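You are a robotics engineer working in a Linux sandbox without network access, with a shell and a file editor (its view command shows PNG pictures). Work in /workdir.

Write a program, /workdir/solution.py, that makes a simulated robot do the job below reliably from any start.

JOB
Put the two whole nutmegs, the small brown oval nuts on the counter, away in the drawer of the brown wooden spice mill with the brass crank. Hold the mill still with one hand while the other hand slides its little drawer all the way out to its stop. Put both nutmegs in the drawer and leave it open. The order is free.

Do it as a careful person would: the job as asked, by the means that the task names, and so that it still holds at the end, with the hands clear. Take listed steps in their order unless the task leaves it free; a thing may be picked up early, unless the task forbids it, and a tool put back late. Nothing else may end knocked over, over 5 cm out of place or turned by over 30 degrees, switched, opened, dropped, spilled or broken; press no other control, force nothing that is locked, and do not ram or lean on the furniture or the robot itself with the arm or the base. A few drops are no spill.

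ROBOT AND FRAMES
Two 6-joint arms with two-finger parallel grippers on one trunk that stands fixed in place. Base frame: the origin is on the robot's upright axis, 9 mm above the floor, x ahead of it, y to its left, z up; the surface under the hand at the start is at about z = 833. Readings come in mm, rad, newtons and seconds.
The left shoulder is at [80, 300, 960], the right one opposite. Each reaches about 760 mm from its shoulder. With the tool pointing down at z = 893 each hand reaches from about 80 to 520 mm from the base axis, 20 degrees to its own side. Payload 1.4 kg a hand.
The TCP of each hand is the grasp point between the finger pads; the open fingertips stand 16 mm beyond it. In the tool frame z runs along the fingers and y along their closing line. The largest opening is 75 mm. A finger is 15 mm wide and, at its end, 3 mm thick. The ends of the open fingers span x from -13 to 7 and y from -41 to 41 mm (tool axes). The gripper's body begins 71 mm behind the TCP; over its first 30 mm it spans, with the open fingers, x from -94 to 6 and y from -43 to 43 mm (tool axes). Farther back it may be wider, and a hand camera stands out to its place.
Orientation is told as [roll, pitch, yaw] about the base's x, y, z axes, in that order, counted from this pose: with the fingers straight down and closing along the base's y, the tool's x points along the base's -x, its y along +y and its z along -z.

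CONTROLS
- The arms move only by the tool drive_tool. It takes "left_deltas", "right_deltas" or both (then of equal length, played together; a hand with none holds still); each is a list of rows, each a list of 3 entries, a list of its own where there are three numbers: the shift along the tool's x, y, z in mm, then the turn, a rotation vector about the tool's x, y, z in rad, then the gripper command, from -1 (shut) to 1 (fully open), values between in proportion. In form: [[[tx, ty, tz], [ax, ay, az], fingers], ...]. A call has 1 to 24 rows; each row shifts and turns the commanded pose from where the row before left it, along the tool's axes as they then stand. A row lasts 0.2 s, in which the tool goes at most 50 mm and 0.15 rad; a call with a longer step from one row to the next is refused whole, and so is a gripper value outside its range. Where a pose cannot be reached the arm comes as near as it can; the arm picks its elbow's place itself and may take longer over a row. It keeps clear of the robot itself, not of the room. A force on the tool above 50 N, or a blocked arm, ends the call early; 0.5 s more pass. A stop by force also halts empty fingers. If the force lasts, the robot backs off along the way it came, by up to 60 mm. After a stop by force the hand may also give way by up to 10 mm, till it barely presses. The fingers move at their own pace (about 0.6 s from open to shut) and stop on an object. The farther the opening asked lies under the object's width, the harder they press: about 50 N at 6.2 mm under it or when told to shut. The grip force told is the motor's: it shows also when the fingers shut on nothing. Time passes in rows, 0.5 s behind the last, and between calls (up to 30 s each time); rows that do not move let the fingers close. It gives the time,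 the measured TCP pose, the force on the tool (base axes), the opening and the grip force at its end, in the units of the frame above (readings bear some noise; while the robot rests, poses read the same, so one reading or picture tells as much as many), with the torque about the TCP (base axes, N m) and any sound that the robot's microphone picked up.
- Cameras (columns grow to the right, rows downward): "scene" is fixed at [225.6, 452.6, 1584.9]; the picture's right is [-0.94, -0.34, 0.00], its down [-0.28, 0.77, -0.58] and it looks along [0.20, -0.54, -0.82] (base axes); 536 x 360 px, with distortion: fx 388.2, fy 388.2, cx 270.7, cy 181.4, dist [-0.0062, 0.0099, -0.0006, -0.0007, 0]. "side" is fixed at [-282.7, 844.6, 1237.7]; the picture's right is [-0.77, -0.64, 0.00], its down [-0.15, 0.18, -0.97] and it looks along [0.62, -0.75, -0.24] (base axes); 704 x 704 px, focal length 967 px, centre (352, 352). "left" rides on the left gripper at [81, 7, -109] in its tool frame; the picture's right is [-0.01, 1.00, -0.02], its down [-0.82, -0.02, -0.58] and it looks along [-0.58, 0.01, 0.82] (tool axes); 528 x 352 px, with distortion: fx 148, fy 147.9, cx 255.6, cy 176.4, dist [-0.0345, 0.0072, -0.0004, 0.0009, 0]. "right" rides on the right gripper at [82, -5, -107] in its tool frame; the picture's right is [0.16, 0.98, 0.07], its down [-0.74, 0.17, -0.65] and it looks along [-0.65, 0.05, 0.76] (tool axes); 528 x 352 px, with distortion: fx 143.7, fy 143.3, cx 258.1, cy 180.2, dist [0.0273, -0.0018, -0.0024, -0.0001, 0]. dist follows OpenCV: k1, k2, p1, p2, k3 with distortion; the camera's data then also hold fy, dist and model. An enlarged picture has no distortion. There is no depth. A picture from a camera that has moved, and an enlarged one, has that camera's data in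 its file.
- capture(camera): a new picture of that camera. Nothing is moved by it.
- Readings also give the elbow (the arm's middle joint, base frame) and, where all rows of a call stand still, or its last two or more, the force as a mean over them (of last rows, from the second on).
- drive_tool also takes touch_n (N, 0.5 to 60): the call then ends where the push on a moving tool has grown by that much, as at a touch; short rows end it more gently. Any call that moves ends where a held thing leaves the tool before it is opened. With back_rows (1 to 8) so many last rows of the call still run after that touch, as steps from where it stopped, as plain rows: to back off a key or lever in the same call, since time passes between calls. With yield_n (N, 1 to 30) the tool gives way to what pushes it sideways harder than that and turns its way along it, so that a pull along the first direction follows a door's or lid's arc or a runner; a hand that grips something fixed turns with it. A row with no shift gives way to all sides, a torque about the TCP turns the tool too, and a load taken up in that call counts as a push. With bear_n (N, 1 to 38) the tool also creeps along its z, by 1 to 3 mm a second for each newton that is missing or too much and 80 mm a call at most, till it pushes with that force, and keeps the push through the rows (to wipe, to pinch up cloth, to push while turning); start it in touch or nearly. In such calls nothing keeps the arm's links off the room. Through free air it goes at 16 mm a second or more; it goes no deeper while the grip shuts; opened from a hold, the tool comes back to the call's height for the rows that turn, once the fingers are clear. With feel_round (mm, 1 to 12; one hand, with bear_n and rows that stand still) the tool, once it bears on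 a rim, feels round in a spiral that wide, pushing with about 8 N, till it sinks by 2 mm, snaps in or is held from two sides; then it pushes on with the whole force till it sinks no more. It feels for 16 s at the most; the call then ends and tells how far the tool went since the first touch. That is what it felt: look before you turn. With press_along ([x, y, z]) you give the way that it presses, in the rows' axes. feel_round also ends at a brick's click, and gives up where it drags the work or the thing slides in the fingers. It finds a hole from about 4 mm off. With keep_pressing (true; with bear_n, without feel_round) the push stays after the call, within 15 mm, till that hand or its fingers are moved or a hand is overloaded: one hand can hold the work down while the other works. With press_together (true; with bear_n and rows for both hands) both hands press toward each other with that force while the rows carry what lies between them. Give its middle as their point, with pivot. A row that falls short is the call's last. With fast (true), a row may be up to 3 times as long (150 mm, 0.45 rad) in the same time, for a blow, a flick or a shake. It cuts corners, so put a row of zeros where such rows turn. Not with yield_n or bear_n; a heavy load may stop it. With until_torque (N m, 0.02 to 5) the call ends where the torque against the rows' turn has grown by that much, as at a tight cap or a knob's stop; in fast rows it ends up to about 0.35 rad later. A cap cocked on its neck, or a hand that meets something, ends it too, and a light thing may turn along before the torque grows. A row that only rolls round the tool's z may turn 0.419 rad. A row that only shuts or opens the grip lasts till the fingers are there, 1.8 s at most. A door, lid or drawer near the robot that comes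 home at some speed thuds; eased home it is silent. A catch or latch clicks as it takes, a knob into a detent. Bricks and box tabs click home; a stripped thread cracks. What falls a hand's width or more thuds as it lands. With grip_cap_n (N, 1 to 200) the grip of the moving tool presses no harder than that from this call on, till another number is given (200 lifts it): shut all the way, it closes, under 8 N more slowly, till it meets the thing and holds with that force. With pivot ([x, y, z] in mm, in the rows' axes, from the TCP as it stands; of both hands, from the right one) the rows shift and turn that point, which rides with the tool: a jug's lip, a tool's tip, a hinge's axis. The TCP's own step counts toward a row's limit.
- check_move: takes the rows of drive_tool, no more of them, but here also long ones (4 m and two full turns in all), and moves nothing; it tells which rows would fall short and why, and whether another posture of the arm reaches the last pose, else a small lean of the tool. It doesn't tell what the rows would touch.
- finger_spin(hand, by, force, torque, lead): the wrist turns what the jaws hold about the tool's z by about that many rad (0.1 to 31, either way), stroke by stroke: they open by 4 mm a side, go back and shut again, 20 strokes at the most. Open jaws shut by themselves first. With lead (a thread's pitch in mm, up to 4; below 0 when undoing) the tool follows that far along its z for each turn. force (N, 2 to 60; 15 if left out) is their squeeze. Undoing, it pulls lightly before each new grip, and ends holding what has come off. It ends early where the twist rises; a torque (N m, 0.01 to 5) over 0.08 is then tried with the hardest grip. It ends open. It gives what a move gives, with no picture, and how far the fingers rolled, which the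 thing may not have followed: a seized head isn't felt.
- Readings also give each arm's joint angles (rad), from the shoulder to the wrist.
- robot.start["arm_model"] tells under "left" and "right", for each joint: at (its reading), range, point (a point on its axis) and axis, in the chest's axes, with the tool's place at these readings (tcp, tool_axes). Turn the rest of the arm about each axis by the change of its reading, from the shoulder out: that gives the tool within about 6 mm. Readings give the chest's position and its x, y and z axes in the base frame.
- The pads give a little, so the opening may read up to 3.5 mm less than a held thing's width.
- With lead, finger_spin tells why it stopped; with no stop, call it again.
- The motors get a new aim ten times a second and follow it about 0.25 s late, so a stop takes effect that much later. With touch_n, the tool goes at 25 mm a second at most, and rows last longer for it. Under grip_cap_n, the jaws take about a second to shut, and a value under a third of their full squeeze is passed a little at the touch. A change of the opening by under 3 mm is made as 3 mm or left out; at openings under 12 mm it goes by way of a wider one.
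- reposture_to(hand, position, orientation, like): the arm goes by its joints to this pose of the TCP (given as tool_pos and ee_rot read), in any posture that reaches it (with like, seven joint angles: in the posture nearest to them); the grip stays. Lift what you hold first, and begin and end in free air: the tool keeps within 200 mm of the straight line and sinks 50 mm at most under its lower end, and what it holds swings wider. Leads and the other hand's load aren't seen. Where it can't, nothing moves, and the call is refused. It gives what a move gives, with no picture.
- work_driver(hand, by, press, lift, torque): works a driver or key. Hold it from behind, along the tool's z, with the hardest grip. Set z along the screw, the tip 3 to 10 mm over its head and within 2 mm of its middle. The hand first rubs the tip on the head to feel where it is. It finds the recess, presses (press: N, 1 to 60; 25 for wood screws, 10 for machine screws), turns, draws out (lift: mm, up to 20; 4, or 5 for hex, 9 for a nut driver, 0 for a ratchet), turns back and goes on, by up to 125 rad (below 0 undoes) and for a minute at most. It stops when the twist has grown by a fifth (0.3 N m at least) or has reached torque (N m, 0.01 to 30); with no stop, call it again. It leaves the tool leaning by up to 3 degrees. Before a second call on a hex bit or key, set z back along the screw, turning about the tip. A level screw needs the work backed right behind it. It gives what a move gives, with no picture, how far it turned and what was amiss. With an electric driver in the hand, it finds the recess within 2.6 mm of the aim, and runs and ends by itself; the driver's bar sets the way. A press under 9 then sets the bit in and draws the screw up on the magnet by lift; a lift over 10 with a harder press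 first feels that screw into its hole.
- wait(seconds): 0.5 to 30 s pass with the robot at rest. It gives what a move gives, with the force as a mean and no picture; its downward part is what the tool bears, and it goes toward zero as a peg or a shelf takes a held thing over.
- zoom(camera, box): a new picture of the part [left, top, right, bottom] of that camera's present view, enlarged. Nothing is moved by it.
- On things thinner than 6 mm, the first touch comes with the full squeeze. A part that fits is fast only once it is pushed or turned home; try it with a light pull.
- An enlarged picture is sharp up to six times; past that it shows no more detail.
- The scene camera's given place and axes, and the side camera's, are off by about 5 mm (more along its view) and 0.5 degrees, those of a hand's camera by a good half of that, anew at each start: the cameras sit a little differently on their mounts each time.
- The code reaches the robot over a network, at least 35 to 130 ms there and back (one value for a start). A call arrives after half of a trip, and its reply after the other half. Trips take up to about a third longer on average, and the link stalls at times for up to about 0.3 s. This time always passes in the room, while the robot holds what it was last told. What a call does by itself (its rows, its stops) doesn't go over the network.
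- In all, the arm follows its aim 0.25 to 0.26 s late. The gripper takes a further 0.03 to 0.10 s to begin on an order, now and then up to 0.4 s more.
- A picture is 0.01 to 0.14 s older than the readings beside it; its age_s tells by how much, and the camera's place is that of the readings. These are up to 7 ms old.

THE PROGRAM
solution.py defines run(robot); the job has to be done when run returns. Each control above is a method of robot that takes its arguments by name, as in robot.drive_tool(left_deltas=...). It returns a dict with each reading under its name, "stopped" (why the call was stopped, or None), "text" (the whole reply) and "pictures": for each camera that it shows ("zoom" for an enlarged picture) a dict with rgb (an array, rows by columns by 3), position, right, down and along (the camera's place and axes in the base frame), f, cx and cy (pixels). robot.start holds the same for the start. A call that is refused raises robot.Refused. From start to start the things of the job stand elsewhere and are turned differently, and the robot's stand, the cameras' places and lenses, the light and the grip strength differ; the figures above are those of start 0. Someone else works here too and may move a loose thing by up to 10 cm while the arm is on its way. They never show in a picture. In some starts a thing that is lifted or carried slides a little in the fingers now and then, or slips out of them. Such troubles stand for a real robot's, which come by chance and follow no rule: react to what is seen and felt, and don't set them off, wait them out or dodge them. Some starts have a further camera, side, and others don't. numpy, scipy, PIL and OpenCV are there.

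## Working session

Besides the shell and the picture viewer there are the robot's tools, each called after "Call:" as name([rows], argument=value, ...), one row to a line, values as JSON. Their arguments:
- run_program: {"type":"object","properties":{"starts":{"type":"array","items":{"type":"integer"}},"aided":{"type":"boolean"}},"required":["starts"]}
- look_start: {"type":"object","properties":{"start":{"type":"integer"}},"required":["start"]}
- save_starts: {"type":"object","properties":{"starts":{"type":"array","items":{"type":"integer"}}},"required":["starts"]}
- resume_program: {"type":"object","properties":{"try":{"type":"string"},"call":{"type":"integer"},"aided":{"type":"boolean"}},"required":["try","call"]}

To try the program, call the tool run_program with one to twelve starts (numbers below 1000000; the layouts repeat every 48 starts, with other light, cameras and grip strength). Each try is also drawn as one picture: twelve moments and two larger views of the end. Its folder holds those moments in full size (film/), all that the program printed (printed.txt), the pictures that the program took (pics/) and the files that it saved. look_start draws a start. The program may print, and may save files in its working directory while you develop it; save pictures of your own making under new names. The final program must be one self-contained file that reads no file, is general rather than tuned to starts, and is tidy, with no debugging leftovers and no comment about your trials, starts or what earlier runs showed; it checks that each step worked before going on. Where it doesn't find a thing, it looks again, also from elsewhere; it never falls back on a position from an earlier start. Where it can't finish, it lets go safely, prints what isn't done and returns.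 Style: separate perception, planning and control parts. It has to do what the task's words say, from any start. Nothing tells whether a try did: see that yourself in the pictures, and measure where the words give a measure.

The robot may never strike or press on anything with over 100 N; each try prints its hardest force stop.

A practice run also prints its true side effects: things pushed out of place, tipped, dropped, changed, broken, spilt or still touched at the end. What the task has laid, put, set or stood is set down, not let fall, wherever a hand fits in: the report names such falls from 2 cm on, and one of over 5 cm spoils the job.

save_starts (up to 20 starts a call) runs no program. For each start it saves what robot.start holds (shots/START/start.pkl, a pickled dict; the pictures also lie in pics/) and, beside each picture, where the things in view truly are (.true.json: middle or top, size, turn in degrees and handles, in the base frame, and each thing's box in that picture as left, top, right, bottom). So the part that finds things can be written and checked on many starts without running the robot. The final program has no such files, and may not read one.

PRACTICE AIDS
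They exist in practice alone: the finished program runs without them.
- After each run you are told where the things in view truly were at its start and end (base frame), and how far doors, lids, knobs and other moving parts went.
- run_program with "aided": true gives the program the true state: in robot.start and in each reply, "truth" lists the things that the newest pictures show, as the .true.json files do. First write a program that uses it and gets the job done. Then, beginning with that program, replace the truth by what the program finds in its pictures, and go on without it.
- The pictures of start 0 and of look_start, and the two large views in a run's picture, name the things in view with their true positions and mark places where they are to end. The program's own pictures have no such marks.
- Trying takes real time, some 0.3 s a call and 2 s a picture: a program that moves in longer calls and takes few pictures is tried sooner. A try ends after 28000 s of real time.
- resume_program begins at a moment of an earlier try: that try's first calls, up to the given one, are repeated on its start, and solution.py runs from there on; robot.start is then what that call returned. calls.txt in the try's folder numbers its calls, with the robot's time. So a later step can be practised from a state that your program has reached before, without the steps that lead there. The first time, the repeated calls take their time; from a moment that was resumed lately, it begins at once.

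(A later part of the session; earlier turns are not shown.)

```bash
cd /workdir && cat parts/p4_world.py parts/p5_room.py
```

```text
class Belief:
    """A joint Gaussian estimate of named groups of numbers."""

    def __init__(self):
        self.mean, self.cov, self.slots = np.zeros(0), np.zeros((0, 0)), {}

    def __getitem__(self, key):
        return self.mean[self.slots[key]]

    def __setitem__(self, key, value):
        self.mean[self.slots[key]] = value

    def doubt(self, key):
        return np.sqrt(np.abs(np.diag(self.cov)[self.slots[key]]))

    def reset(self, key, value, doubt):
        if key not in self.slots:
            self.slots = {**self.slots, key: len(self.mean) + np.arange(len(doubt))}
            self.mean, self.cov = np.pad(self.mean, (0, len(doubt))), np.pad(self.cov, (0, len(doubt)))
        self[key] = value
        self.loosen(key, doubt, 0.0)

    def loosen(self, key, doubt, keep=1.0):
        """Add new doubt, keeping a share of the old."""
        shares = np.ones(len(self.mean))
        shares[self.slots[key]] = keep
        self.cov = self.cov * np.outer(shares, shares)
        self.cov[self.slots[key], self.slots[key]] += np.square(doubt)

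    def varied(self, step=0.0):
        twin = copy.copy(self)
        twin.mean = self.mean + step
        return twin

    def adopt(self, twin):
        self.mean, self.cov, self.slots = twin.mean, twin.cov, twin.slots

    def slopes(self, measure, keys):
        """A measure's values and their derivatives by all numbers; only those under the keys can matter."""
        values = measure(self)
        slopes = np.zeros(values.shape + self.mean.shape)
        for k in np.concatenate([self.slots[key] for key in keys]):
            if self.cov[k, k] > 0:
                slopes[..., k] = (measure(self.varied(1e-5 * np.eye(len(self.mean))[k])) - values) / 1e-5
        return values, slopes

    def informed(self, guess, measure, keys, weight, tolerance):
        """The belief once it is known that a measure, linearised at a guess, is about zero; large misses count less."""
        misses, slopes = guess.slopes(measure, keys)
        result = guess.varied()
        for _ in range(5):
            left = misses + slopes @ (result.mean - guess.mean)
            weighted = slopes.T * weight / (1 + (left / tolerance) ** 2) ** 2
            cov = np.linalg.solve(np.eye(len(self.mean)) + self.cov @ weighted @ slopes, self.cov)
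            result.mean = self.mean - cov @ weighted @ (misses + slopes @ (self.mean - guess.mean))
        result.cov = (cov + cov.T) / 2
        return result


PLAY = np.array([1.5, 1.5, 1.5, 0.006, 0.006, 0.006])
LOADED_PLAY = 3 * PLAY
PICTURE = np.array([0.4, 0.4, 0.8, 0.3])


class World(Belief):
    """What is known of the counter, the mill and the nutmeg aimed at, and of the errors of joints and cameras."""

    def __init__(self, bodies):
        super().__init__()
        self.bodies = bodies
        self.angles, self.width, self.carrier = {}, {}, None
        for hand in HANDS:
            self.reset((hand, "joints"), 0.0, np.radians([1.0, 1.2, 1.2, 2.6, 2.6, 2.6]))
            self.reset((hand, "play"), 0.0, PLAY)
            self.reset(hand, 0.0, [2.5, 2.5, 3.5, 0.005, 0.005, 0.005])
        for camera in ("scene", "side"):
            self.reset(camera, 0.0, [5.0, 5.0, 9.0, 0.009, 0.009, 0.009])
        self.reset("picture", 0.0, PICTURE)
        self.reset("size", [0.0, 1.0], [35.0, 0.02])
        self.reset("mill", 0.0, np.zeros(6))
        self.reset("works", 0.0, [1.0, 0.06])
        self.reset("nutmeg", 0.0, np.zeros(3))

    def joints(self, hand):
        return self.angles[hand] + self[hand, "joints"]

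    def tool(self, hand):
        return self.bodies[hand].arm.pose(self.joints(hand)) @ nudge(self[hand, "play"])

    def mount(self, hand):
        return self.bodies[hand].camera @ nudge(self[hand])

    def camera(self, view):
        name = view.camera
        pose = self.tool(name) @ self.mount(name) if name in HANDS else view.told @ nudge(self[name])
        return pose @ frame(position=self["picture"][:3])

    def balls(self, hand):
        return self.bodies[hand].balls(self.bodies[hand].arm.solve(self.tool(hand)), self.width[hand])

    def counter(self):
        return self["size"][0]

    def mill(self):
        place = self["mill"]
        pose = frame(turn([place[3], place[4], 0]) @ turn(place[5] * UP), place[:3] + self.counter() * UP)
        return Mill(pose, self["size"].prod() / NOMINAL_COUNTER, *self["works"])

    def nutmeg(self):
        return self["nutmeg"] + self.counter() * UP

    def put_mill(self, pose):
        lean = np.cross(UP, pose[:3, 2])
        self["mill"] = [*(pose[:3, 3] - self.counter() * UP), *lean[:2], bearing(turn(-lean) @ pose[:3, 0])]

    def moved(self, hand, angles, width):
        """Follow an arm to new readings; a carried mill goes along."""
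        way = norm(angles - self.angles.get(hand, angles))
        grip = inverse(self.tool(hand)) @ self.mill().pose if hand == self.carrier else None
        self.angles, self.width = {**self.angles, hand: angles}, {**self.width, hand: width}
        keep = np.exp(-way / (0.7 if grip is None else 3.0))
        self[hand, "play"] *= keep
        self.loosen((hand, "play"), (PLAY if grip is None else LOADED_PLAY) * np.sqrt(1 - keep ** 2), keep)
        if grip is not None:
            self.put_mill(self.tool(hand) @ grip)
            self.loosen("mill", np.sqrt(way) * np.array([6, 6, 6, 0.035, 0.035, 0.035]))

    def lifted(self, hand):
        self.carrier = hand
        self.loosen((hand, "play"), LOADED_PLAY)

    def landed(self, doubt):
        """The carried mill stands on the counter again, so many mm from where it is believed to."""
        self.reset((self.carrier, "play"), 0.0, PLAY)
        self.reset("mill", self["mill"] * [1, 1, 0, 0, 0, 1], [doubt, doubt, 0, 0, 0, doubt / 100])
        self.carrier = None

    def jolted(self, doubt):
        """The mill may have been pushed by some mm."""
        free = float(self.carrier is not None)
        self.loosen("mill", doubt * np.array([1, 1, 0.8 * free, 0.007 * free, 0.007 * free, 0.009]))

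    def masked(self, view):
        """A picture that was just taken, with its camera placed as believed and the arms marked as hiding."""
        view.pose = self.camera(view)
        for hand in HANDS:
            centres, radii = self.balls(hand)
            view.hide(centres, radii + (2 if hand == view.camera else 10))
        return self.balanced(view)

    def balanced(self, view):
        """The picture with its colours told against the counter round the mill, if enough of that shows."""
        if self.counter() and not self.carrier:
            radius, angle = grid(np.arange(110, 330, 20), np.arange(0, 2 * np.pi, 0.1))
            around = view.project(self.mill().pose[:3, 3] + radius[:, None] * heading(angle))
            if view.shows(around).sum() > 100:
                view.balance(sample(view.rgb, around[view.shows(around)]))
        return view

    @staticmethod
    def camera_keys(view):
        name = view.camera
        return [name, "picture"] + ([(name, "joints"), (name, "play")] if name in HANDS else [])

    def rough_guess(self, view, keys):
        """The variation, along the three most doubtful ways, that lays the mill's outline best over the picture."""
        outline = mill_outline(self.mill(), self.camera(view)[:3, 3], 6.0)
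        places = view.project(outline.on(self.mill()), self.camera(view))
        outline = outline.keep(outline.outer & np.all(np.abs(places / view.size - 0.5) < 0.55, -1))
        if len(outline.points) < 8:
            return self
        sides = np.array([-3.0, 4.5])[:, None, None] * outline.normals
        pixels, slopes = self.slopes(lambda w: view.project(outline.on(w.mill(), sides), w.camera(view)), keys)
        flat = slopes[0].reshape(-1, len(self.mean))
        spread, ways = np.linalg.eigh(flat @ self.cov @ flat.T)
        amounts = np.stack(grid(*(np.linspace(-3, 3, count) for count in (7, 15, 21))), -1)
        steps = amounts @ (self.cov @ flat.T @ ways[:, -3:] / np.sqrt(spread[-3:])).T
        inner, outer = np.moveaxis(pixels[..., None] + slopes @ steps.T, -1, 1)
        return self.varied(steps[np.argmax(contrast(view, inner, outer, view.brown) - 0.004 * norm(amounts) ** 2)])

    def fitted(self, view, kind, keys, reaches, rough=False):
        """The belief after matching edges of a kind in a picture, the edges, and which of them agree with it."""
        prior = self.varied()
        prior.reset("picture", 0.0, PICTURE)
        guess = prior.rough_guess(view, keys) if rough else prior
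        for reach in reaches:
            edges = kind(view, guess, reach)
            guess = prior.informed(guess, edges.misses, keys, edges.merit * 0.4 * min(4 / reach, 1), 0.4 * reach)
        return guess, edges, (np.abs(edges.misses(guess)) < 1.3) & (edges.merit > 0.08)

    def fit_mill(self, view):
        """The belief after matching the mill's outline in a picture, the points matched and their share."""
        keys = self.camera_keys(view) + ["size", "mill", "works"]
        guess, _, found = self.fitted(view, MillEdges, keys, (10, 7, 5, 3.5, 2.5), rough=True)
        return guess, int(found.sum()), found.sum() / max(len(found), 1)

    def see_mill(self, view):
        """Take in a picture of the mill, which may have been pushed a little. False if it does not show as believed."""
        guess, count, share = self.fit_mill(view)
        if share < 0.72:
            pushed = self.varied()
            pushed.jolted(13.0)
            second = pushed.fit_mill(view)
            if second[1] > 1.2 * count + 8 and second[2] > 0.6:
                guess, count, share = second
        good = count >= 25 and share > 0.45
        if good:
            self.adopt(guess)
        view.pose = self.camera(view)
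        return good

    def votes(self, view, key, steps):
        """How well a picture agrees with the mill as believed but for each of these steps."""
        votes = []
        for step in steps:
            twin = self.varied()
            twin[key] += step
            edges = MillEdges(view, twin, 3.0)
            votes.append(np.sum((np.abs(edges.misses(twin)) < 1.8) * ramp(edges.merit, 0.05, 0.4) - 0.3))
        return np.array(votes)

    def see_drawer(self, view):
        """Read afresh from a picture how far the drawer is out. False if the picture does not tell."""
        self.loosen("works", [3.0, 0.03])
        if not self.see_mill(view):
            return False
        steps = np.linspace(0, TRAVEL, 23) - self["works"][0]
        votes = self.votes(view, "works", np.outer(steps, [1, 0]))
        step = steps[votes.argmax()]
        if votes.max() < votes[np.abs(steps - step) > 7].max() + 3:
            return False
        if abs(step) > 3:
            self.reset("works", self["works"] + [step, 0], [2.0, 0.06])
            self.see_mill(view)
        return True

    def see_nutmeg(self, view, pixel):
        """Take in where a picture shows the nutmeg aimed at."""
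        def misses(world):
            return (view.project(world.nutmeg(), world.camera(view)) - pixel) / noise

        noise = 0.7 * np.hypot(view.focal[0] / norm(self.nutmeg() - view.pose[:3, 3]), 0.7)
        self.reset("picture", 0.0, PICTURE)
        guess = self
        for _ in range(3):
            guess = self.informed(guess, misses, self.camera_keys(view) + ["size", "nutmeg"], np.ones(2), 1e3)
        self.adopt(guess)
        view.pose = self.camera(view)

    def feel_counter(self, hand):
        """Take in that a hand rests on the counter."""
        centres, radii = self.bodies[hand].hand(self.width[hand])

        def misses(world):
            return np.min(apply(world.tool(hand), centres)[:, 2] - radii, keepdims=True) - world.counter()

        self.adopt(self.informed(self, misses, [(hand, "joints"), (hand, "play"), "size"], np.ones(1), 1e3))

    def supposing(self, mill, eye):
        """The belief if the mill stood about here as seen from a place."""
        twin = self.varied()
        if not self.counter():
            twin["size"] = [mill.pose[2, 3], 1.0]
        twin.reset("mill", [*mill.pose[:2, 3], 0, 0, 0, bearing(mill.pose[:3, 0])], [12, 12, 0, 0, 0, 0.15])
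        sight = mill.pose[:3, 3] - eye
        link = np.eye(len(self.mean))
        link[self.slots["mill"][:2], self.slots["size"][0]] = sight[:2] / sight[2]
        twin.cov = link @ twin.cov @ link.T
        return twin

    def see_fingers(self, view):
        """Learn from the fingers in a hand camera's picture how that camera sits."""
        guess, edges, found = self.fitted(view, FingerEdges, [view.camera, "picture"], (10, 7, 4, 2.5))
        good = np.mean(found & (edges.merit > 0.3)) > 0.7
        if good:
            self.adopt(guess)
        return good


def spot_nutmegs(view, mill, height):
    """Pixels and places of the small brown ovals that a picture shows lying free on the counter."""
    blue = view.tone[..., 2]
    free = (view.clear > 0) & ~view.silhouette(mill, 3.0)
    free[[0, -1]], free[:, [0, -1]] = False, False
    labels, _ = ndimage.label((view.brown > 0.3) & (blue < 0.45) & free)
    radius = NUTMEG * mill.scale
    found = []
    for label, box in enumerate(ndimage.find_objects(labels), 1):
        middle = np.array([box[1].start + box[1].stop - 1, box[0].start + box[0].stop - 1]) / 2
        place = view.meet(middle, height + radius)
        if np.hypot(place[0], abs(place[1]) - 300) > 1000:
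            continue
        span = int(2.5 * np.abs(view.project(place + radius * np.eye(3)) - middle).max()) + 3
        window = tuple(slice(max(part.start - span, 0), part.stop + span) for part in box)
        seed = labels[window] == label
        dark, ground = np.percentile(blue[window][seed], 50), np.percentile(blue[window][free[window]], 65)
        patches, _ = ndimage.label((blue[window] < 0.58 * dark + 0.42 * ground) & free[window])
        blob = patches == max(np.bincount(patches[seed]).argmax(), 1)
        if blob.sum() < 8 or blob.sum() > blob[1:-1, 1:-1].sum() or ground < max(0.35, 2 * dark):
            continue
        red, green, _ = view.tone[window][blob].mean(0)
        if red > 2.05 * green or view.brown[window][blob].mean() < 0.35:
            continue
        apart = ndimage.distance_transform_edt(~blob)
        ring = view.tone[window][(apart > 0.15 * span) & (apart < 0.4 * span) & free[window]]
        plain = (ring[:, 2] > 0.6 * ground) & (ring.max(1) < 1.3 * ring.min(1))
        if np.mean(~free[window][apart == 1]) > 0.15 or plain.sum() <= 0.8 * len(ring):
            continue
        pixels = np.argwhere(blob)[:, ::-1] + [window[1].start, window[0].start]
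        cloud = view.rays(pixels.astype(float)) * norm(place - view.pose[:3, 3]) / radius
        spread, axes = np.linalg.eigh(np.cov(cloud.T))
        halves = ((cloud - cloud.mean(0)) @ axes[:, 2] > 0) & (spread[2] > 0.72)
        for half in np.unique(halves):
            narrow, long = 2 * np.sqrt(np.abs(np.linalg.eigvalsh(np.cov(cloud[halves == half].T, ddof=0))[1:]))
            if 0.68 < narrow < 1.35 and long < 1.7:
                found.append(pixels[halves == half].mean(0))
    found = np.array([pixel for k, pixel in enumerate(found) if all(norm(pixel - seen) > 3 for seen in found[:k])])
    return found.reshape(-1, 2), view.meet(found.reshape(-1, 2), height + radius)


def track_nutmeg(view, mill, place):
    """The pixel of a nutmeg that lies close to a place, though partly hidden; None if there is none."""
    radius = NUTMEG * mill.scale
    across, down = np.meshgrid(*[np.arange(-36.0, 37)] * 2)
    facing = tool_frame(place, place - view.pose[:3, 3], view.pose[:3, 1])
    pixels = view.project(apply(facing, np.stack([across, down, 0 * down], -1)))
    usable = view.shows(pixels) & (sample(view.silhouette(mill, 1.5).astype(np.float32), pixels) < 0.5)
    brown = sample(ramp(view.brown, 0.15, 0.45) * ramp(view.tone[..., 2], 0.55, 0.4), pixels)
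    apart = np.hypot(across, down)
    disc, ring = apart[18:-18, 18:-18] < radius, np.abs(apart[18:-18, 18:-18] - 1.5 * radius) < 0.25 * radius
    score = (cv2.filter2D((2.0 * brown - 1) * usable, -1, disc / disc.sum())
             - 1.5 * cv2.filter2D(1.0 * brown * usable, -1, ring / ring.sum()) - apart / 150 - (apart > 16))
    return pixels.reshape(-1, 2)[score.argmax()] if score.max() > 0.2 else None


def counter_marks(view, mill, height):
    """1 where a picture shows bare counter (large, even, whitish patches), -1 where another thing, 0 if unsure."""
    logs = np.log(view.tone)
    light = cv2.GaussianBlur(logs.mean(-1), (0, 0), 0.7)
    tint = cv2.GaussianBlur(logs - logs.mean(-1, keepdims=True), (0, 0), 1.3)
    change = np.hypot(*np.gradient(light)) + 2.5 * norm(np.hypot(*np.gradient(tint, axis=(0, 1))))
    whitish = (light > -1.1) & (norm(tint) < 0.13) & (view.clear > 0)
    limit = max(0.024, 2.6 * np.percentile(change[whitish], 30)) if whitish.any() else 0.0
    labels, count = ndimage.label(ndimage.binary_opening(whitish & (change < limit), np.ones((3, 3))))
    spots = view.project(np.stack(grid(np.arange(-300.0, 1100, 10), np.arange(-1200.0, 1200, 10), [height]), -1))
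    column, row = np.round(spots[view.shows(spots)]).astype(int).T
    large = np.bincount(labels[row, column], minlength=count + 1) > 400
    large[0] = False
    bare, even = (ndimage.binary_dilation(mask, np.ones((5, 5))) & whitish for mask in (large[labels], labels > 0))
    return (bare * 1.0 - ~(even | (view.clear == 0) | view.silhouette(mill, 10.0))).astype(np.float32)


class Room:
    """What stands in the way: the counter up to its front edge, all on it that was not seen through, and the robot's stand."""

    CELL = 10.0
    STAND = (Block((-115, -435, 0), (155, 435, 860)), Block((-85, -35, 0), (-15, 35, 1500), 30.0),
             Block((-110, -125, 1465), (170, 125, 1650)))

    def __init__(self, sights, mill, height, nutmegs):
        self.height = height
        self.origin = np.array([-300.0, -1100.0, height])
        self.sights = sights
        cells = self.origin + self.CELL * np.stack(np.meshgrid(range(131), range(221), [0], indexing="ij"), -1)[:, :, 0]
        bare, covered = self.votes(cells)
        self.inward, self.edge = self.front_edge(np.sqrt(bare / (bare + covered + 0.1)), bare + covered > 0, mill)
        self.proven = self.depth(mill.pose[:3, 3])
        solid = (bare <= 0.22 * covered) & (self.depth(cells) > 25)
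        solid &= MILL["plinth"].distance(mill.local(cells)) > np.where(covered > 0, 25, 90)
        for nutmeg in nutmegs:
            solid &= norm(cells - nutmeg) > 34
        solid = ndimage.binary_opening(solid, np.ones((3, 3)))
        bare, covered = self.votes(cells[solid][:, None] + self.CELL * np.arange(int(29 * mill.scale))[:, None] * UP)
        self.tops = np.full(solid.shape, -1)
        self.tops[solid] = np.cumsum(np.where(bare > 0.22 * covered, -1, 1), 1).argmax(1) + 1
        real = (self.tops > 7) | ndimage.binary_erosion(solid, np.ones((5, 5)))
        self.tops[~ndimage.binary_propagation(real, mask=solid)] = -1
        along = np.cross(UP, self.inward)
        ends = np.array([[60, 300, 0], [60, -300, 0], mill.pose[:3, 3]]) @ along
        beside = (cells @ along < ends.min() - 280) | (cells @ along > ends.max() + 280)
        self.tops[beside & (self.depth(cells) <= 25)] = 32
        levels = np.arange(64)
        cupboards = (self.depth(cells) > 270 * mill.scale)[..., None] & (levels > 43 * mill.scale)
        empty = (levels > self.tops[..., None]) & ~cupboards
        self.field = (ndimage.distance_transform_edt(empty) - 0.3).astype(np.float32) * self.CELL

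    def votes(self, points):
        """From how many places bare counter was seen behind these points, and from how many something else."""
        places = {}
        for view, marks in self.sights:
            pixels = view.project(points)
            key = id(view) if view.camera in HANDS else view.camera
            places[key] = places.get(key, 0) + sample(marks, pixels) * view.shows(pixels)
        return sum(vote > 0.4 for vote in places.values()), sum(vote < -0.4 for vote in places.values())

    def front_edge(self, share, seen, mill):
        """The line between robot and mill with the most bare counter behind it and the least before it."""
        angle, depth = grid(np.radians(np.arange(-110, 111, 1.0)), np.arange(40.0, 420, 5))
        inward = heading(angle)
        edge = inward @ mill.pose[:3, 3] - depth
        possible = edge > 60 * inward[:, 0] + 300 * np.abs(inward[:, 1]) + 50
        inward, edge, depth = inward[possible], edge[possible], depth[possible]
        line = (mill.pose[:3, 3] - depth[:, None] * inward)[:, None] + np.cross(UP, inward)[:, None] * np.arange(-450, 451, 30)[:, None]
        lean = ((share - 0.55) * seen).astype(np.float32)
        score = sum(np.sign(step) * sample(lean, (line + step * inward[:, None] - self.origin)[..., 1::-1] / self.CELL).sum(1)
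                    for step in (-40, -20, -6, 6, 20, 40))
        return inward[score.argmax()], edge[score.argmax()]

    def depth(self, points):
        """How far points lie behind the counter's front edge."""
        return points @ self.inward - self.edge

    def above(self, points):
        """Distance of points from the counter and the cabinets under it."""
        rise, before = points[..., 2] - self.height, -35 - self.depth(points)
        return np.where(before > 0, np.hypot(before, np.maximum(rise, 0)), rise)

    def distance(self, points):
        """Distance of points from all else."""
        index = np.moveaxis((points - self.origin) / self.CELL, -1, 0)
        nearest = ndimage.map_coordinates(self.field, index, order=1, mode="nearest")
        return np.min([nearest] + [part.distance(points) for part in self.STAND], 0)


def agreed_nutmegs(views, mill, height, least=0.0):
    """The places on the counter where most pictures show a nutmeg, best first."""
    sightings = [(place, view) for view in views for place in spot_nutmegs(view, mill, height)[1]]
    groups = []
    for place, view in sorted(sightings, key=lambda seen: unit(seen[0] - seen[1].pose[:3, 3])[2]):
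        misses = [norm(np.cross(group[0][0] - place, unit(place - view.pose[:3, 3])))
                  if all(view is not seen for _, seen in group) else np.inf for group in groups]
        if min(misses, default=np.inf) < 14:
            groups[np.argmin(misses)].append((place, view))
        else:
            groups.append([(place, view)])

    def support(group):
        pixels = [(view, view.project(group[0][0])) for view in views]
        bare = sum(view.shows(pixel) and sample(view.tone, pixel)[2] > 0.7 for view, pixel in pixels
                   if all(view is not seen for _, seen in group))
        return len(group) - 0.7 * bare

    return [group[0][0] for group in sorted(groups, key=support, reverse=True) if support(group) > least]
```

```bash
cd /workdir && cat parts/p0_head.py parts/p1_kin.py parts/p2_shapes.py
```

```text
"""Put two nutmegs into the drawer of a spice mill, with one hand holding the mill."""
import copy
from collections import Counter
from dataclasses import dataclass, replace
from itertools import islice

import cv2
import numpy as np
from scipy import ndimage
from scipy.spatial.distance import cdist
from scipy.spatial.transform import Rotation

HANDS = ("left", "right")
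UP = np.array([0.0, 0.0, 1.0])


class Failure(Exception):
    """A step could not be done."""


# ----------------------------------------------------------------------------------------------
# Geometry
# ----------------------------------------------------------------------------------------------

def other(hand):
    return "right" if hand == "left" else "left"


def norm(v):
    return np.linalg.norm(v, axis=-1)


def unit(v):
    v = np.asarray(v, float)
    return v / np.maximum(norm(v), 1e-9)[..., None]


def wrap(angle):
    return (angle + np.pi) % (2 * np.pi) - np.pi


def ramp(value, low, high):
    """0 at low, 1 at high, straight between them."""
    return np.clip((value - low) / (high - low), 0.0, 1.0)


def grid(*axes):
    """All combinations of the values, one flat array for each axis."""
    return [values.ravel() for values in np.meshgrid(*axes, indexing="ij")]


def bearing(v):
    """The angle of vectors from the x axis, seen from above."""
    return np.arctan2(v[..., 1], v[..., 0])


def heading(angle):
    """Level unit vectors at these angles from the x axis."""
    return np.stack([np.cos(angle), np.sin(angle), np.zeros_like(angle, dtype=float)], -1)


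def turn(vector):
    """Rotation matrices of rotation vectors."""
    vector = np.array(vector, float)
    return Rotation.from_rotvec(vector.reshape(-1, 3)).as_matrix().reshape(vector.shape[:-1] + (3, 3))


def turn_vector(matrix):
    return Rotation.from_matrix(matrix).as_rotvec()


def frame(rotation=np.eye(3), position=np.zeros(3)):
    """Homogeneous 4 x 4 poses; both arguments may be stacks."""
    rotation, position = np.asarray(rotation, float), np.asarray(position, float)
    pose = np.zeros(np.broadcast_shapes(rotation.shape[:-2], position.shape[:-1]) + (4, 4))
    pose[..., :3, :3], pose[..., :3, 3], pose[..., 3, 3] = rotation, position, 1.0
    return pose


def nudge(step):
    """The pose of a shift followed by a rotation vector, six numbers in all."""
    return frame(turn(step[3:6]), step[:3])


def inverse(pose):
    back = np.swapaxes(pose[..., :3, :3], -1, -2)
    return frame(back, -np.einsum("...ij,...j->...i", back, pose[..., :3, 3]))


def apply(pose, points):
    """Points given in a pose's own axes, told in the outer frame."""
    points = np.asarray(points, float)
    if points.ndim == 1:
        return pose[..., :3, :3] @ points + pose[..., :3, 3]
    return points @ np.swapaxes(pose[..., :3, :3], -1, -2) + pose[..., None, :3, 3]


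def shifted(pose, shift):
    return frame(pose[..., :3, :3], pose[..., :3, 3] + shift)


def tool_frame(position, along, closing):
    """Tool poses with the fingers along one direction that close, as nearly as can be, along another."""
    z = unit(along)
    x = unit(np.cross(closing, z))
    x, z = np.broadcast_arrays(x, z)
    return frame(np.stack([x, np.cross(z, x), z], -1), position)


def between(a, b, shares):
    """Poses on the straight way from a to b."""
    shares = np.asarray(shares, float)[..., None]
    twist = turn_vector(a[:3, :3].T @ b[:3, :3])
    return frame(a[:3, :3] @ turn(shares * twist), a[:3, 3] + shares * (b[:3, 3] - a[:3, 3]))


def gap(a, b):
    """Distance (mm) and angle (rad) between two poses."""
    return norm(a[:3, 3] - b[:3, 3]), norm(turn_vector(a[:3, :3].T @ b[:3, :3]))


class Arm:
    """Closed-form kinematics of one arm, with its lengths and ranges taken from the robot's model.

    Angles: swing about the upright, shoulder, elbow, wrist pitch, wrist yaw and roll. All are zero
    with the arm stretched straight up.
    """

    JOINTS = [0, 1, 3, 4, 5, 6]

    def __init__(self, model, chest):
        point = np.array(model["point"])[self.JOINTS] + chest
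        axis = unit(np.array(model["axis"])[self.JOINTS])
        tool = frame(np.array(model["tool_axes"]).T, np.array(model["tcp"]) + chest)
        side = axis[1]
        ahead = np.cross(side, UP)
        centre = point[5] + axis[5] * ((point[4] - point[5]) @ axis[5])
        links = np.array([point[2] - point[1], point[3] - point[2], centre - point[3]])
        self.base = np.array([point[0][0], point[0][1], point[1][2]])
        self.offset = (point[1] - point[0]) @ ahead
        self.lengths = norm(links)
        self.centre = apply(inverse(tool), centre)
        pitches = np.arctan2(links @ ahead, links[:, 2])
        across = np.cross(side, unit(links[2]))
        self.sign = np.sign([axis[0][2], 1, 1, 1, axis[4] @ across, axis[5] @ tool[:3, 2]])
        now = np.array([np.arctan2(ahead[1], ahead[0]), pitches[0], wrap(pitches[1] - pitches[0]),
                        wrap(pitches[2] - pitches[1]), -np.arcsin(tool[:3, 2] @ side),
                        np.arctan2(-tool[:3, 1] @ across, tool[:3, 0] @ across)])
        self.zero = now - self.sign * np.array(model["at"])[self.JOINTS]
        ends = self.zero + self.sign * np.array(model["range"])[self.JOINTS].T
        self.low, self.high = ends.min(0), ends.max(0)
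        self.low[2] = max(self.low[2], 0.0)

    def chain(self, q):
        """Shoulder, elbow and wrist points, the wrist link's pose and the tool's pose."""
        q = np.asarray(q, float)
        ahead = heading(q[..., 0])
        pitch = np.cumsum(q[..., 1:4], -1)
        points = [self.base + self.offset * ahead]
        for k in range(3):
            link = np.sin(pitch[..., k, None]) * ahead + np.cos(pitch[..., k, None]) * UP
            points.append(points[-1] + self.lengths[k] * link)
        side = heading(q[..., 0] + np.pi / 2)
        across = np.cross(side, link)
        yaw, roll = q[..., 4, None], q[..., 5, None]
        z = np.cos(yaw) * link - np.sin(yaw) * side
        beside = np.cos(yaw) * side + np.sin(yaw) * link
        x = np.cos(roll) * across + np.sin(roll) * beside
        y = np.cos(roll) * beside - np.sin(roll) * across
        axes = np.stack([x, y, z], -1)
        wrist = frame(np.stack([across, side, link], -1), points[3])
        return np.stack(points[:3], -2), wrist, frame(axes, points[3] - axes @ self.centre)

    def pose(self, q):
        return self.chain(q)[2]

    def solve(self, pose):
        """Joint angles of tool poses; the elbow is stretched for those out of reach."""
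        centre = apply(pose, self.centre) - self.base
        swing = np.arctan2(centre[..., 1], centre[..., 0])
        ahead, side = heading(swing), heading(swing + np.pi / 2)
        x, y, z = (pose[..., :3, k] for k in range(3))
        yaw = -np.arcsin(np.clip(np.sum(z * side, -1), -1, 1))
        pitch = np.arctan2(np.sum(z * ahead, -1), z[..., 2])
        upper, fore, last = self.lengths
        out = norm(centre[..., :2]) - self.offset - last * np.sin(pitch)
        rise = centre[..., 2] - last * np.cos(pitch)
        bend = (out ** 2 + rise ** 2 - upper ** 2 - fore ** 2) / (2 * upper * fore)
        elbow = np.arccos(np.clip(bend, -1, 1))
        shoulder = np.arctan2(out, rise) - np.arctan2(fore * np.sin(elbow), upper + fore * np.cos(elbow))
        across = np.cos(pitch)[..., None] * ahead - np.sin(pitch)[..., None] * UP
        roll = np.arctan2(-np.sum(y * across, -1), np.sum(x * across, -1))
        return np.stack([swing, shoulder, elbow, wrap(pitch - shoulder - elbow), yaw, roll], -1)

    def slack(self, q):
        """How far (rad) joint angles stay from their limits, a stretched elbow and a wrist right over the base."""
        out = self.offset + np.sin(np.cumsum(q[..., 1:4], -1)) @ self.lengths
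        return np.min([np.minimum(q - self.low, self.high - q).min(-1), 0.4 * (q[..., 2] - 0.25), (out - 50) / 300], 0)


# ----------------------------------------------------------------------------------------------
# Shapes of the mill and of the robot
# ----------------------------------------------------------------------------------------------

@dataclass
class Block:
    """A box with rounded edges."""
    low: tuple
    high: tuple
    edge: float = 1.0

    def corners(self):
        ends = np.array([np.add(self.low, self.edge), np.subtract(self.high, self.edge)])
        return np.array([[x, y, z] for x in ends[:, 0] for y in ends[:, 1] for z in ends[:, 2]])

    def distance(self, points):
        beyond = np.maximum(np.subtract(self.low, points), np.subtract(points, self.high)) + self.edge
        return norm(np.maximum(beyond, 0)) + np.minimum(beyond.max(-1), 0) - self.edge


@dataclass
class Cone:
    """A cut cone with rounded edges that runs from its foot along one of the axes."""
    foot: tuple
    axis: int
    length: float
    radii: tuple
    edge: float = 1.0

    def corners(self):
        ring = np.roll(heading(np.arange(32) * np.pi / 16), self.axis + 1, -1)
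        ends = (self.edge, self.length - self.edge)
        return np.concatenate([self.foot + np.eye(3)[self.axis] * end + (radius - self.edge) * ring
                               for end, radius in zip(ends, self.radii)])

    def distance(self, points):
        local = np.roll(np.subtract(points, self.foot), -self.axis - 1, -1)
        slope = (self.radii[1] - self.radii[0]) / self.length
        radius = self.radii[0] + slope * np.clip(local[..., 2], 0, self.length)
        beyond = np.stack([(norm(local[..., :2]) - radius) / np.hypot(1, slope),
                           np.maximum(-local[..., 2], local[..., 2] - self.length)], -1)
        return norm(np.maximum(beyond, 0)) + np.minimum(beyond.max(-1), 0)


# The mill at its nominal size, in its own axes: x out along the drawer, z up from its foot.
MILL = {
    "plinth": Block((-60, -60, 0), (60, 60, 9), 3.1),
    "case": Block((-50.7, -50.7, 6), (50.7, 50.7, 82)),
    "lid": Block((-55.4, -55.4, 79), (55.4, 55.4, 88), 3.5),
    "hopper": Cone((0, 0, 88), 2, 37.8, (22.3, 42.3), 0.7),
    "post": Block((-45.4, -2.7, 120), (-40.4, 2.7, 141.3)),
    "bar": Block((-45.4, -2.7, 136.7), (0, 2.7, 141.3)),
    "hub": Cone((0, 0, 144), 2, 12.3, (11, 11), 1.5),
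    "crank": Block((-6, 0, 149.4), (6, 65, 155.6), 1.5),
    "handle": Cone((0, 65, 155.6), 2, 34.4, (10.9, 12.8), 2.0),
    "front": Block((49, -41, 10), (55.4, 41, 50.2), 1.5),
    "tray": Block((-32, -37, 11), (50, 37, 46)),
    "stem": Cone((54, 0, 30.3), 0, 15, (4.7, 4.7), 0.5),
    "knob": Cone((68, 0, 30.3), 0, 9.7, (10, 10), 3.0),
}
HOLLOWS = {"hopper": Cone((0, 0, 100), 2, 76, (27, 67)), "tray": Block((-30, -34, 15), (46, 34, 120))}
TRAVEL = 64.3
HOPPER_SLOPE = np.radians(28)
KNOB = np.array([73.0, 0.0, 30.3])
DRAWER_FLOOR = 16.0
NUTMEG = 9.3
NOMINAL_COUNTER = 843.0
COUNTER_HEIGHTS = (840.0, 885.0, 930.0, 975.0)
DRAWER = ("front", "stem", "knob", "tray")
CRANK = ("crank", "handle")
WOOD = ("plinth", "case", "lid", "handle", "front", "tray")


@dataclass(frozen=True)
class Mill:
    """The mill's pose, its size against the nominal one, how far (nominal mm) its drawer is out, and its crank's angle."""
    pose: np.ndarray
    scale: float
    slide: float = 0.0
    crank: float = 0.0

    def world(self, points):
        return apply(self.pose, self.scale * np.asarray(points, float))

    def local(self, points):
        return (points - self.pose[:3, 3]) @ self.pose[:3, :3] / self.scale

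    def seat(self, name):
        """The pose of a part in the mill's own axes."""
        if name in CRANK:
            return frame(turn(self.crank * UP))
        return frame(position=[self.slide if name in DRAWER else 0.0, 0.0, 0.0])

    def distance(self, points, skip=()):
        """Distance (mm) of points from the mill; hopper and drawer are hollow."""
        local = self.local(points)
        nearest = Block((-70, -65, 0), (78 + self.slide, 78, 190), 0.0).distance(local)
        close = nearest < 70
        found = np.full(close.sum(), np.inf)
        for name, part in MILL.items():
            if name not in skip:
                within = apply(inverse(self.seat(name)), local[close])
                solid = part.distance(within)
                if name in HOLLOWS:
                    solid = np.maximum(solid, -HOLLOWS[name].distance(within))
                found = np.minimum(found, solid)
        nearest[close] = found
        return nearest * self.scale

    def bulk(self):
        """Centres, in the axes of its pose, and radii of balls that stand for the mill."""
        spheres = self.scale * np.array(balls([-42, 0, 42], [-42, 0, 42], [18, 66], 24.0) + balls(0, 0, 118, 46.0)
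                                        + balls(0, 65, 172, 20.0) + balls(40 + self.slide, [-24, 24], 30, 22.0)
                                        + balls(68 + self.slide, 0, 30, 12.0))
        return spheres[:, :3], spheres[:, 3]


def balls(xs, ys, zs, radius):
    return [(x, y, z, radius) for x in np.atleast_1d(xs) for y in np.atleast_1d(ys) for z in np.atleast_1d(zs)]


# Balls (x, y, z, radius) that fill a finger (y from its pad), the rest of the hand, and the wrist link.
FINGER = np.array(balls([-4, 4], 2, 14, 2.0) + balls([-11, -4, 4], 2.5, 6, 2.5) + balls([-19, -8, 3], 3, -3, 3.0)
                  + balls([-28, -13, 2], 4.5, -13, 4.5) + balls([-38, -19, 0], 7.5, -24, 6.0)
                  + balls([-55, -37, -19, -2], 10.5, -37, 8.0) + balls([-84, -64, -44, -24, -4], 13.5, -54, 11.0))
PALM = np.array(balls([-83, -57, -31, -5], [-32, -11, 11, 32], -75, 13.0) + balls(-82, 0, -96, 16.0)
                + balls(-44, 0, [-105, -135, -165], 31.0) + balls([0, 20, 40, 60], 0, -122, 9.0))
WRIST = np.array(balls([-45, -62], 0, 0, 35.0) + balls(-42, 0, -35, 32.0) + balls(0, [-20, 20], [-74, -48], 34.0))
FULL_OPENING = 75.0
DRAWN_IN = np.array([0.0, -0.45, 1.72, 1.62, 0.0, 0.0])
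# The outline of a finger's pad, and where a nutmeg sits between the pads.
PAD = [(-94.0, 0, -60), (-20, 0, 0), (-6, 0, 16), (6, 0, 16), (6, 0, -60)]
IN_HAND = np.array([-1.0, 0.0, 7.5])
# The inner and the outer edge of a finger as its camera sees them.
FINGER_LINES = ([(-2, -0.5, 15), (-14, 0.1, 7), (-32, 1.6, -10), (-50, 3.6, -25)],
                [(6, 3.0, 13), (6, 5.0, 2), (6, 6.7, -9), (6, 13.4, -26), (6, 20.8, -43)])


class Body:
    """The shape of one arm with its hand and camera, as balls."""

    def __init__(self, arm, camera):
        self.arm = arm
        self.camera = camera
        self.palm = np.vstack([PALM, [*apply(camera, [0, 0, -12]), 18.0]])

    def hand(self, width):
        """Centres, in the tool's axes, and radii of the hand's balls; the fingers come first."""
        finger = FINGER + [0, width / 2, 0, 0]
        both = np.vstack([finger, finger * [1, -1, 1, 1], self.palm])
        return both[:, :3], both[:, 3]

    def balls(self, q, width):
        """Centres, in the base frame, and radii of all balls at these joint angles."""
        joints, wrist, tool = self.arm.chain(q)
        shoulder, elbow, end = (joints[..., k, None, :] for k in range(3))
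        side = heading(np.asarray(q)[..., 0, None] + np.pi / 2)
        knuckle = elbow + 58 * np.cross(unit(end - elbow), side) + 14 * unit(end - elbow)
        shares = np.linspace(0, 1, 7)[:-1, None]
        centres, radii = self.hand(width)
        return (np.concatenate([apply(tool, centres), apply(wrist, WRIST[:, :3]), knuckle + shares * (end - knuckle),
                                elbow + shares * (shoulder - elbow)], -2),
                np.concatenate([radii, WRIST[:, 3], [52, 44, 38, 36, 36, 36], [52, 42, 40, 40, 40, 40]]))
```

```bash
cd /workdir && cat parts/x_dbg.py dev/replay.py dev/ed.py; ls dev
```

```text
import pickle, builtins, time, traceback
np.set_printoptions(precision=1,suppress=True,linewidth=200)
_out=open("out.txt","w"); SPY=None; _depth=[0]
def say(*a): builtins.print(' '*_depth[0]+'#%d'%(len(SPY.log)-1 if SPY else 0),*a,file=_out,flush=True)
def print(*a): builtins.print(*a); say('PRINT',*a)
def things(r):
    T=r.get('truth',[]); return T['things'] if isinstance(T,dict) else T
class Spy:
    def __init__(s,robot): s.r=robot; s.start=robot.start; s.Refused=robot.Refused; s.log=[('start',{},robot.start)]; s.last=robot.start
    def __getattr__(s,name):
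        def call(**kw):
            R=getattr(s.r,name)(**kw); s.log.append((name,kw,{**R,'pictures':{c:{k:v for k,v in p.items() if k!='rgb'} for c,p in R['pictures'].items()}})); s.last=R
            if name=='drive_tool':
                for h in HANDS:
                    if h+'_deltas' in kw:
                        extra=[l for l in R['text'].split('\n') if not l.startswith(('t:','left_','right_','chest')) and 'joints allow' not in l]
                        say('.' if not extra else '!','%s n%d t%.0f'%(h[0],len(kw[h+'_deltas']),R['t']),np.array(R[h+'_tool_pos']),'F',np.array(R[h+'_contact_force']),'w',R[h+'_width'],int(R[h+'_grip_force']),' | '.join(extra)[:200])
            return R
        return call
_pos=[None]
def mill_err(w):
    T=things(SPY.last); m=[o for o in T if o['name']=='spice mill']; M=w.mill()
    t='z%.0f tilt%.0f slide %.1f'%(w['mill'][2],np.degrees(norm(w['mill'][3:5])),M.slide)
    if m:
        m=m[0]; key=(m['centre'][:2],m['yaw'])
        if key!=_pos[0]: _pos[0]=key; t+=' @%d,%d,%d'%(*key[0],key[1])
        t+=' ERR %s yaw%.0f (foot %d tilt %d) s%.3f'%(M.world([0,0,71.1])-m['centre'],np.degrees(wrap(bearing(M.pose[:3,0])-np.radians(m['yaw']-90))),m['foot_top_z'][0],m['tilt'],M.scale*142.2/m['size'][2])
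    for o in T:
        if 'now' in o and 'mill' in o['name'] and o['now']: t+=' %s %.0f/%.0f'%(o['name'][11:],o['now'],o['shut_open'][1])
    return t
def spy_on(cls,name,before=None,after=None):
    f=getattr(cls,name)
    def g(s,*a,**k):
        if before: say(name,before(s,*a,**k))
        _depth[0]+=bool(before); t=time.process_time()
        try: r=f(s,*a,**k)
        finally: _depth[0]-=bool(before)
        if after: say(name,'->',after(s,r,*a,**k),'' if time.process_time()-t<3 else '[%.0fs]'%(time.process_time()-t))
        return r
    setattr(cls,name,g)
def _haul(P,H,*a):
    o=offset(H.places[-1],H.places[0]); return '%s m%.1f n%d d%d t%d%s'%(H.hand[0],H.grip.merit,len(H.places),norm(o[:2]),np.degrees(o[2]),'' if P.borne(H.places[-1]) else ' AIR')
def nut_err(p):
    N=[np.array(o['centre']) for o in things(SPY.last) if o['name']=='nutmeg']
    return min((p-n for n in N),key=norm) if N else p
_fits=[]
_fm=World.fit_mill
def _fit(s,v):
    r=_fm(s,v); _fits.append('%d/%.2f'%r[1:]); return r
World.fit_mill=_fit
def _pop():
    t=' '.join(_fits); _fits.clear(); return t
for n in 'take_mill lift_mill carry_mill set_mill_down release_mill park_mill pull_drawer open_drawer pick_nutmeg bring_nutmeg recover inspect'.split():
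    if hasattr(Job,n): spy_on(Job,n,lambda s,*a,**k:[x for x in a if isinstance(x,str)] or '')
spy_on(Job,'approach',lambda s,h,g,loc,*a,**k:'%s merit %.1f z%s y%s'%(h,g.merit,(loc()@g.poses)[:3,2],(loc()@g.poses)[:3,1]))
spy_on(Lookout,'survey',lambda s,*a:a)
spy_on(Lookout,'chart',None,lambda s,r,*a:[nut_err(n).round().tolist() for n in s.planner.nutmegs])
spy_on(Lookout,'lock_on',None,lambda s,r,c:'%s %s %s %s'%(c,r,_pop(),mill_err(s.world) if r else ''))
spy_on(Lookout,'nutmeg',None,lambda s,r,c:'%s %s'%(r,nut_err(s.world.nutmeg())))
spy_on(World,'see_mill',None,lambda s,r,v:'%s %s %s %s'%(v.camera,'ok' if r else 'NO',_pop(),mill_err(s) if r else ''))
spy_on(World,'see_drawer',None,lambda s,r,v:'%s %.1f'%(r,s['works'][0]))
spy_on(Planner,'opening',None,_haul); spy_on(Planner,'parking',None,_haul)
spy_on(Planner,'errand',None,lambda s,r:r); spy_on(Planner,'way_to',None,lambda s,r,h,*a:'%s %d'%(h,len(r)))
spy_on(Rig,'move',None,lambda s,r,h,t,*a,**k:'%.1f mm %.1f deg'%(r,np.degrees(gap(s.world.tool(h),t)[1])))
spy_on(World,'feel_counter',lambda s,h:'believed %.1f over'%((apply(s.tool(h),s.bodies[h].hand(s.width[h])[0])[:,2]-s.bodies[h].hand(0)[1]).min()-s.counter()))
spy_on(Job,'pick_nutmeg',None,lambda s,r,h,n:'w %.1f'%(s.world.width[h]))
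spy_on(Job,'put_nutmeg_in',None,lambda s,r:'spot %s'%(s.stowed[-1]/s.world.mill().scale-[0,0,25.3]))
spy_on(Lookout,'strays',None,lambda s,r:r)
spy_on(Planner,'clearing',None,lambda s,r:r)
_run=run
def run(robot):
    global SPY
    SPY=Spy(robot)
    try: _run(SPY); say('END t',[R['t'] for _,_,R in SPY.log if 't' in R][-1],'cpu %.0f'%time.process_time())
    except Exception: say('CRASH',traceback.format_exc()); builtins.print('CRASH')
    finally:
        if type(robot).__name__!='Replay': pickle.dump(SPY.log,open('log.pkl','wb'))
import os; os.environ['OPENBLAS_NUM_THREADS']='1'
from common import *
from pics import picmap
import types,sys
class Stop(BaseException): pass
class Replay:
    replayed=True
    class Refused(Exception): pass
    def __init__(s,run,upto=None):
        s.log=pickle.load(open(run+'/log.pkl','rb')); s.start=s.log[0][2]; s.k=0; s.pics=picmap(run); s.upto=upto or len(s.log)-1
    def __getattr__(s,name):
        def call(**kw):
            if s.k>=s.upto: raise Stop('end')
            s.k+=1; n,k,R=s.log[s.k]
            if n!=name or k.get('camera')!=kw.get('camera'): raise Stop('diverged at %d'%s.k)
            if s.k in s.pics: R={**R,'pictures':{c:{**p,'rgb':cv2.imread(s.pics[s.k])[...,::-1].copy()} for c,p in R['pictures'].items()}}
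            return R
        return call
def path(r): return '/workdir/runs/'+r.replace('_','_start')
def replay(r,upto=None,own=True,patch=None):
    "re-run a try offline (own: with the program it was made with) up to a call; gives the module and the job"
    os.chdir('/tmp'); S=types.ModuleType('sol'); sys.modules['sol']=S
    exec(compile(open((path(r) if own else '/workdir')+'/solution.py').read(),'solution.py','exec'),S.__dict__)
    jobs=[]; init=S.Job.__init__
    def i2(s,robot): jobs.append(s); init(s,robot)
    S.Job.__init__=i2
    if patch: patch(S)
    try: S.run(Replay(path(r),upto))
    except Stop as e:
        if str(e)!='end': print(e)
    return S,jobs[0]
def state(r,upto):
    "the job of a try at a call, with the present code's classes"
    f='/tmp/st_%s_%d.pkl'%(r,upto)
    if not os.path.exists(f):
        keep=sys.modules.get('sol'); S,job=replay(r,upto); job.rig.robot=None; pickle.dump(job,open(f,'wb')); del sys.modules['sol']
        if keep: sys.modules['sol']=keep
    import lib
    return pickle.load(open(f,'rb'))
def sub(path,a,b,cnt=1):
    import glob
    path=glob.glob('/workdir/parts/%s*'%path)[0]
    s=open(path).read(); assert a in s,(path,a); open(path,'w').write(s.replace(a,b,cnt))
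def cut(path,a,b,new):
    "replace from the start of a up to the start of b (None: the end)"
    import glob
    path=glob.glob('/workdir/parts/%s*'%path)[0]
    s=open(path).read(); i=s.index(a); j=s.index(b,i+1) if b else len(s); open(path,'w').write(s[:i]+new+s[j:])
a.py
calib.py
calib_finger.py
common.py
ed.py
ev.py
feas.py
lib.py
out.txt
pics.py
replay.py
show.sh
sol.py
t_cal1.py
t_cal2.py
t_cal3.py
t_far.py
t_fric.py
t_fric2.py
t_guess.py
t_kin.py
t_map.py
t_marks.py
t_nut.py
t_open.py
t_plan.py
t_q.py
t_room.py
t_touch.py
v.sh
```

```bash
cd /workdir && cp -r parts old/parts_014 && cat dev/t_far.py dev/lib.py dev/common.py dev/t_plan.py | head -150
```

```text
from t_plan import *
for s in map(int,sys.argv[1:]):
    w,P,m,N=setup(s)
    print(s,'z',w.counter(),'mill',place_of(m.pose),'depth',P.room.depth(m.pose[:3,3]),'inw',P.room.inward)
    for n in N:
        for h in HANDS:
            sl=P.reach(h,P.picks,frame(position=n)); s0=P.slack(h,P.solve(h,frame(position=n)@P.picks.poses))
            print('   ',n,h,'dist %.0f'%norm((n-w.bodies[h].arm.base)[:2]),'slack %.2f %.2f'%(sl.max(),s0.max()),(sl>.02).sum(),len(P.pick(h,n)))
    for h in HANDS:
        sl=P.reach(h,P.rims,m.pose); print('   rim',h,'dist %.0f'%norm((m.pose[:3,3]-w.bodies[h].arm.base)[:2]),(sl>.02).sum(),len(P.grips(h)))
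a=w.bodies['left'].arm; print(a.low,a.high,a.lengths,a.base,a.centre,a.offset)
from common import *
import sys, time
np.set_printoptions(precision=2,suppress=True,linewidth=170)
_src=''.join(open(f).read() for f in sorted(glob.glob('/workdir/parts/p*.py')))
if open('/workdir/dev/sol.py').read()!=_src: open('/workdir/dev/sol.py','w').write(_src)
from sol import *
import sol
def tmill(s):
    T=truth(load(s)[1]); return Mill(frame(turn(UP*T['ang']),[*T['c'],T['z']]),(T['size'][0]/120+T['size'][2]/142.2)/2)
def draw(v,mill,pose=None,k=1):
    pose=v.pose if pose is None else pose
    im=cv2.resize((255*(v.rgb/255)**.7*(0.7+0.3*v.clear[...,None]*np.array([1,1,0])+np.array([0,0,.3]))).astype(np.uint8),None,fx=k,fy=k,interpolation=cv2.INTER_CUBIC)
    o=mill_outline(mill,pose[:3,3]); px=v.project(o.on(mill),pose)
    for p,ou in zip(px,o.outer):
        if abs(p).max()<5000: cv2.circle(im,tuple((((p+.5)*k-.5)*16).astype(int)),14,(0,255,0) if ou else (0,255,255),-1,16,4)
    return im
def rd(d,h): return frame(Rotation.from_euler("xyz", d[h + "_ee_rot"]).as_matrix()*[-1,1,-1], d[h + "_tool_pos"])
def mkworld(d):
    B={h:Body(Arm(d['arm_model'][h],np.array(d['chest position'])),inverse(rd(d,h))@View(h,d['pictures'][h]).pose) for h in HANDS}
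    w=World(B)
    for h in HANDS: w.moved(h,B[h].arm.solve(rd(d,h)),d[h+'_width'])
    return w
import pickle, json, glob, os, numpy as np, cv2
def load(s):
    d=pickle.load(open(f'/workdir/shots/{s}/start.pkl','rb'))
    t=json.load(open(f'/workdir/shots/{s}/pics/000_scene.true.json'))['things']
    return d,t
def starts():
    return sorted(int(os.path.basename(p)) for p in glob.glob('/workdir/shots/*'))
def sheet(ims,cols,path):
    h=max(i.shape[0] for i in ims); w=max(i.shape[1] for i in ims)
    rows=(len(ims)+cols-1)//cols
    S=np.zeros((rows*h,cols*w,3),np.uint8)
    for k,i in enumerate(ims):
        S[(k//cols)*h:(k//cols)*h+i.shape[0],(k%cols)*w:(k%cols)*w+i.shape[1]]=i
    cv2.imwrite(path,S[...,::-1])
def label(im,s):
    im=np.ascontiguousarray(im).copy()
    cv2.putText(im,str(s),(4,16),cv2.FONT_HERSHEY_SIMPLEX,0.5,(0,0,0),3); cv2.putText(im,str(s),(4,16),cv2.FONT_HERSHEY_SIMPLEX,0.5,(255,255,0),1)
    return im
def truth(t):
    m=[o for o in t if o['name']=='spice mill'][0]
    nuts=[o for o in t if o['name']=='nutmeg']
    ang=np.radians(m['yaw']-90)
    return dict(c=np.array(m['centre'][:2]),z=m['foot_top_z'][0],s=m['size'][0]/120,ang=ang,size=m['size'],nuts=[np.array(n['centre']) for n in nuts],nutyaw=[n['yaw'] for n in nuts],nutsize=[n['size'] for n in nuts])
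import os; os.environ['OPENBLAS_NUM_THREADS']='1'
from lib import *
from t_room import plot_room
def setup(s):
    d,t=load(s); w=mkworld(d); m=tmill(s); N=truth(t)['nuts']
    w['size']=[m.pose[2,3],m.scale*843/m.pose[2,3]]; w.put_mill(m.pose); w.loosen('size',[0,0],0.)
    V=[w.masked(View(c,d['pictures'][c])) for c in d['pictures'] if c not in HANDS]
    for v in V: w.see_mill(v)
    room=Room([(v,counter_marks(v,m,w.counter())) for v in V],m,w.counter(),N)
    cells=room.origin+10*np.stack(np.meshgrid(range(131),range(221),[0],indexing='ij'),-1)[:,:,0]
    dep=room.depth(cells); room.tops[(dep>25)&(dep<330*m.scale)&(norm(cells-m.pose[:3,3])<800)]=-1
    for o in t:
        if 'foot_top_z' in o and abs(o['foot_top_z'][0]-room.height)<12 and 'mill' not in o['name'] and o['name']!='nutmeg':
            room.tops[norm((cells-o['centre'])[...,:2])<np.mean(o['size'][:2])/2+10]=o['size'][2]/10+4
    room.field=(ndimage.distance_transform_edt(np.arange(64)>room.tops[...,None])-.3).astype(np.float32)*10
    for h in HANDS: w.moved(h,DRAWN_IN,75)
    t0=time.time(); P=Planner(w); P.prepare(); P.room=room; P.nutmegs=N; P.t=time.time()-t0
    return w,P,m,N
if __name__=='__main__':
  for s in map(int,sys.argv[1:]):
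    w,P,m,N=setup(s); home=place_of(m.pose); t0=time.time(); line='%2d'%s
    if s==0: print([len(g) for g in (P.rims,P.knobs,P.picks,P.drops)],P.t)
    def tell(H):
        o=offset(H.places[-1],home); return ' %s m%.1f n%d d%d t%d%s'%(H.hand[0],H.grip.merit,len(H.places),norm(o[:2]),np.degrees(o[2]),'' if P.borne(H.places[-1]) else ' AIR')
    try:
        line+=' picks '+' '.join('/'.join('%.1f'%P.pick(h,n).merit.max(initial=-9) for h in HANDS) for n in N)
        H=P.opening(); line+=' | open'+tell(H)+' %.0fs'%(time.time()-t0)
        w.put_mill(P.pose_at(H.places[-1])); w['works']=[TRAVEL,0]
        if len(H.places)>1:
            H=P.parking({H.hand:replace(H.grip,merit=np.zeros(()))[None]},home,N); line+=' | park'+tell(H); w.put_mill(P.pose_at(H.places[-1]))
        line+=' | drop '+'/'.join('%.1f'%P.drop(h,w.mill()).merit.max(initial=-9) for h in HANDS)
    except Failure as e: line+=' FAIL '+str(e)[:40]
    print(line.replace('-9.0','x'),'%.0fs'%(time.time()-t0),flush=True)
```

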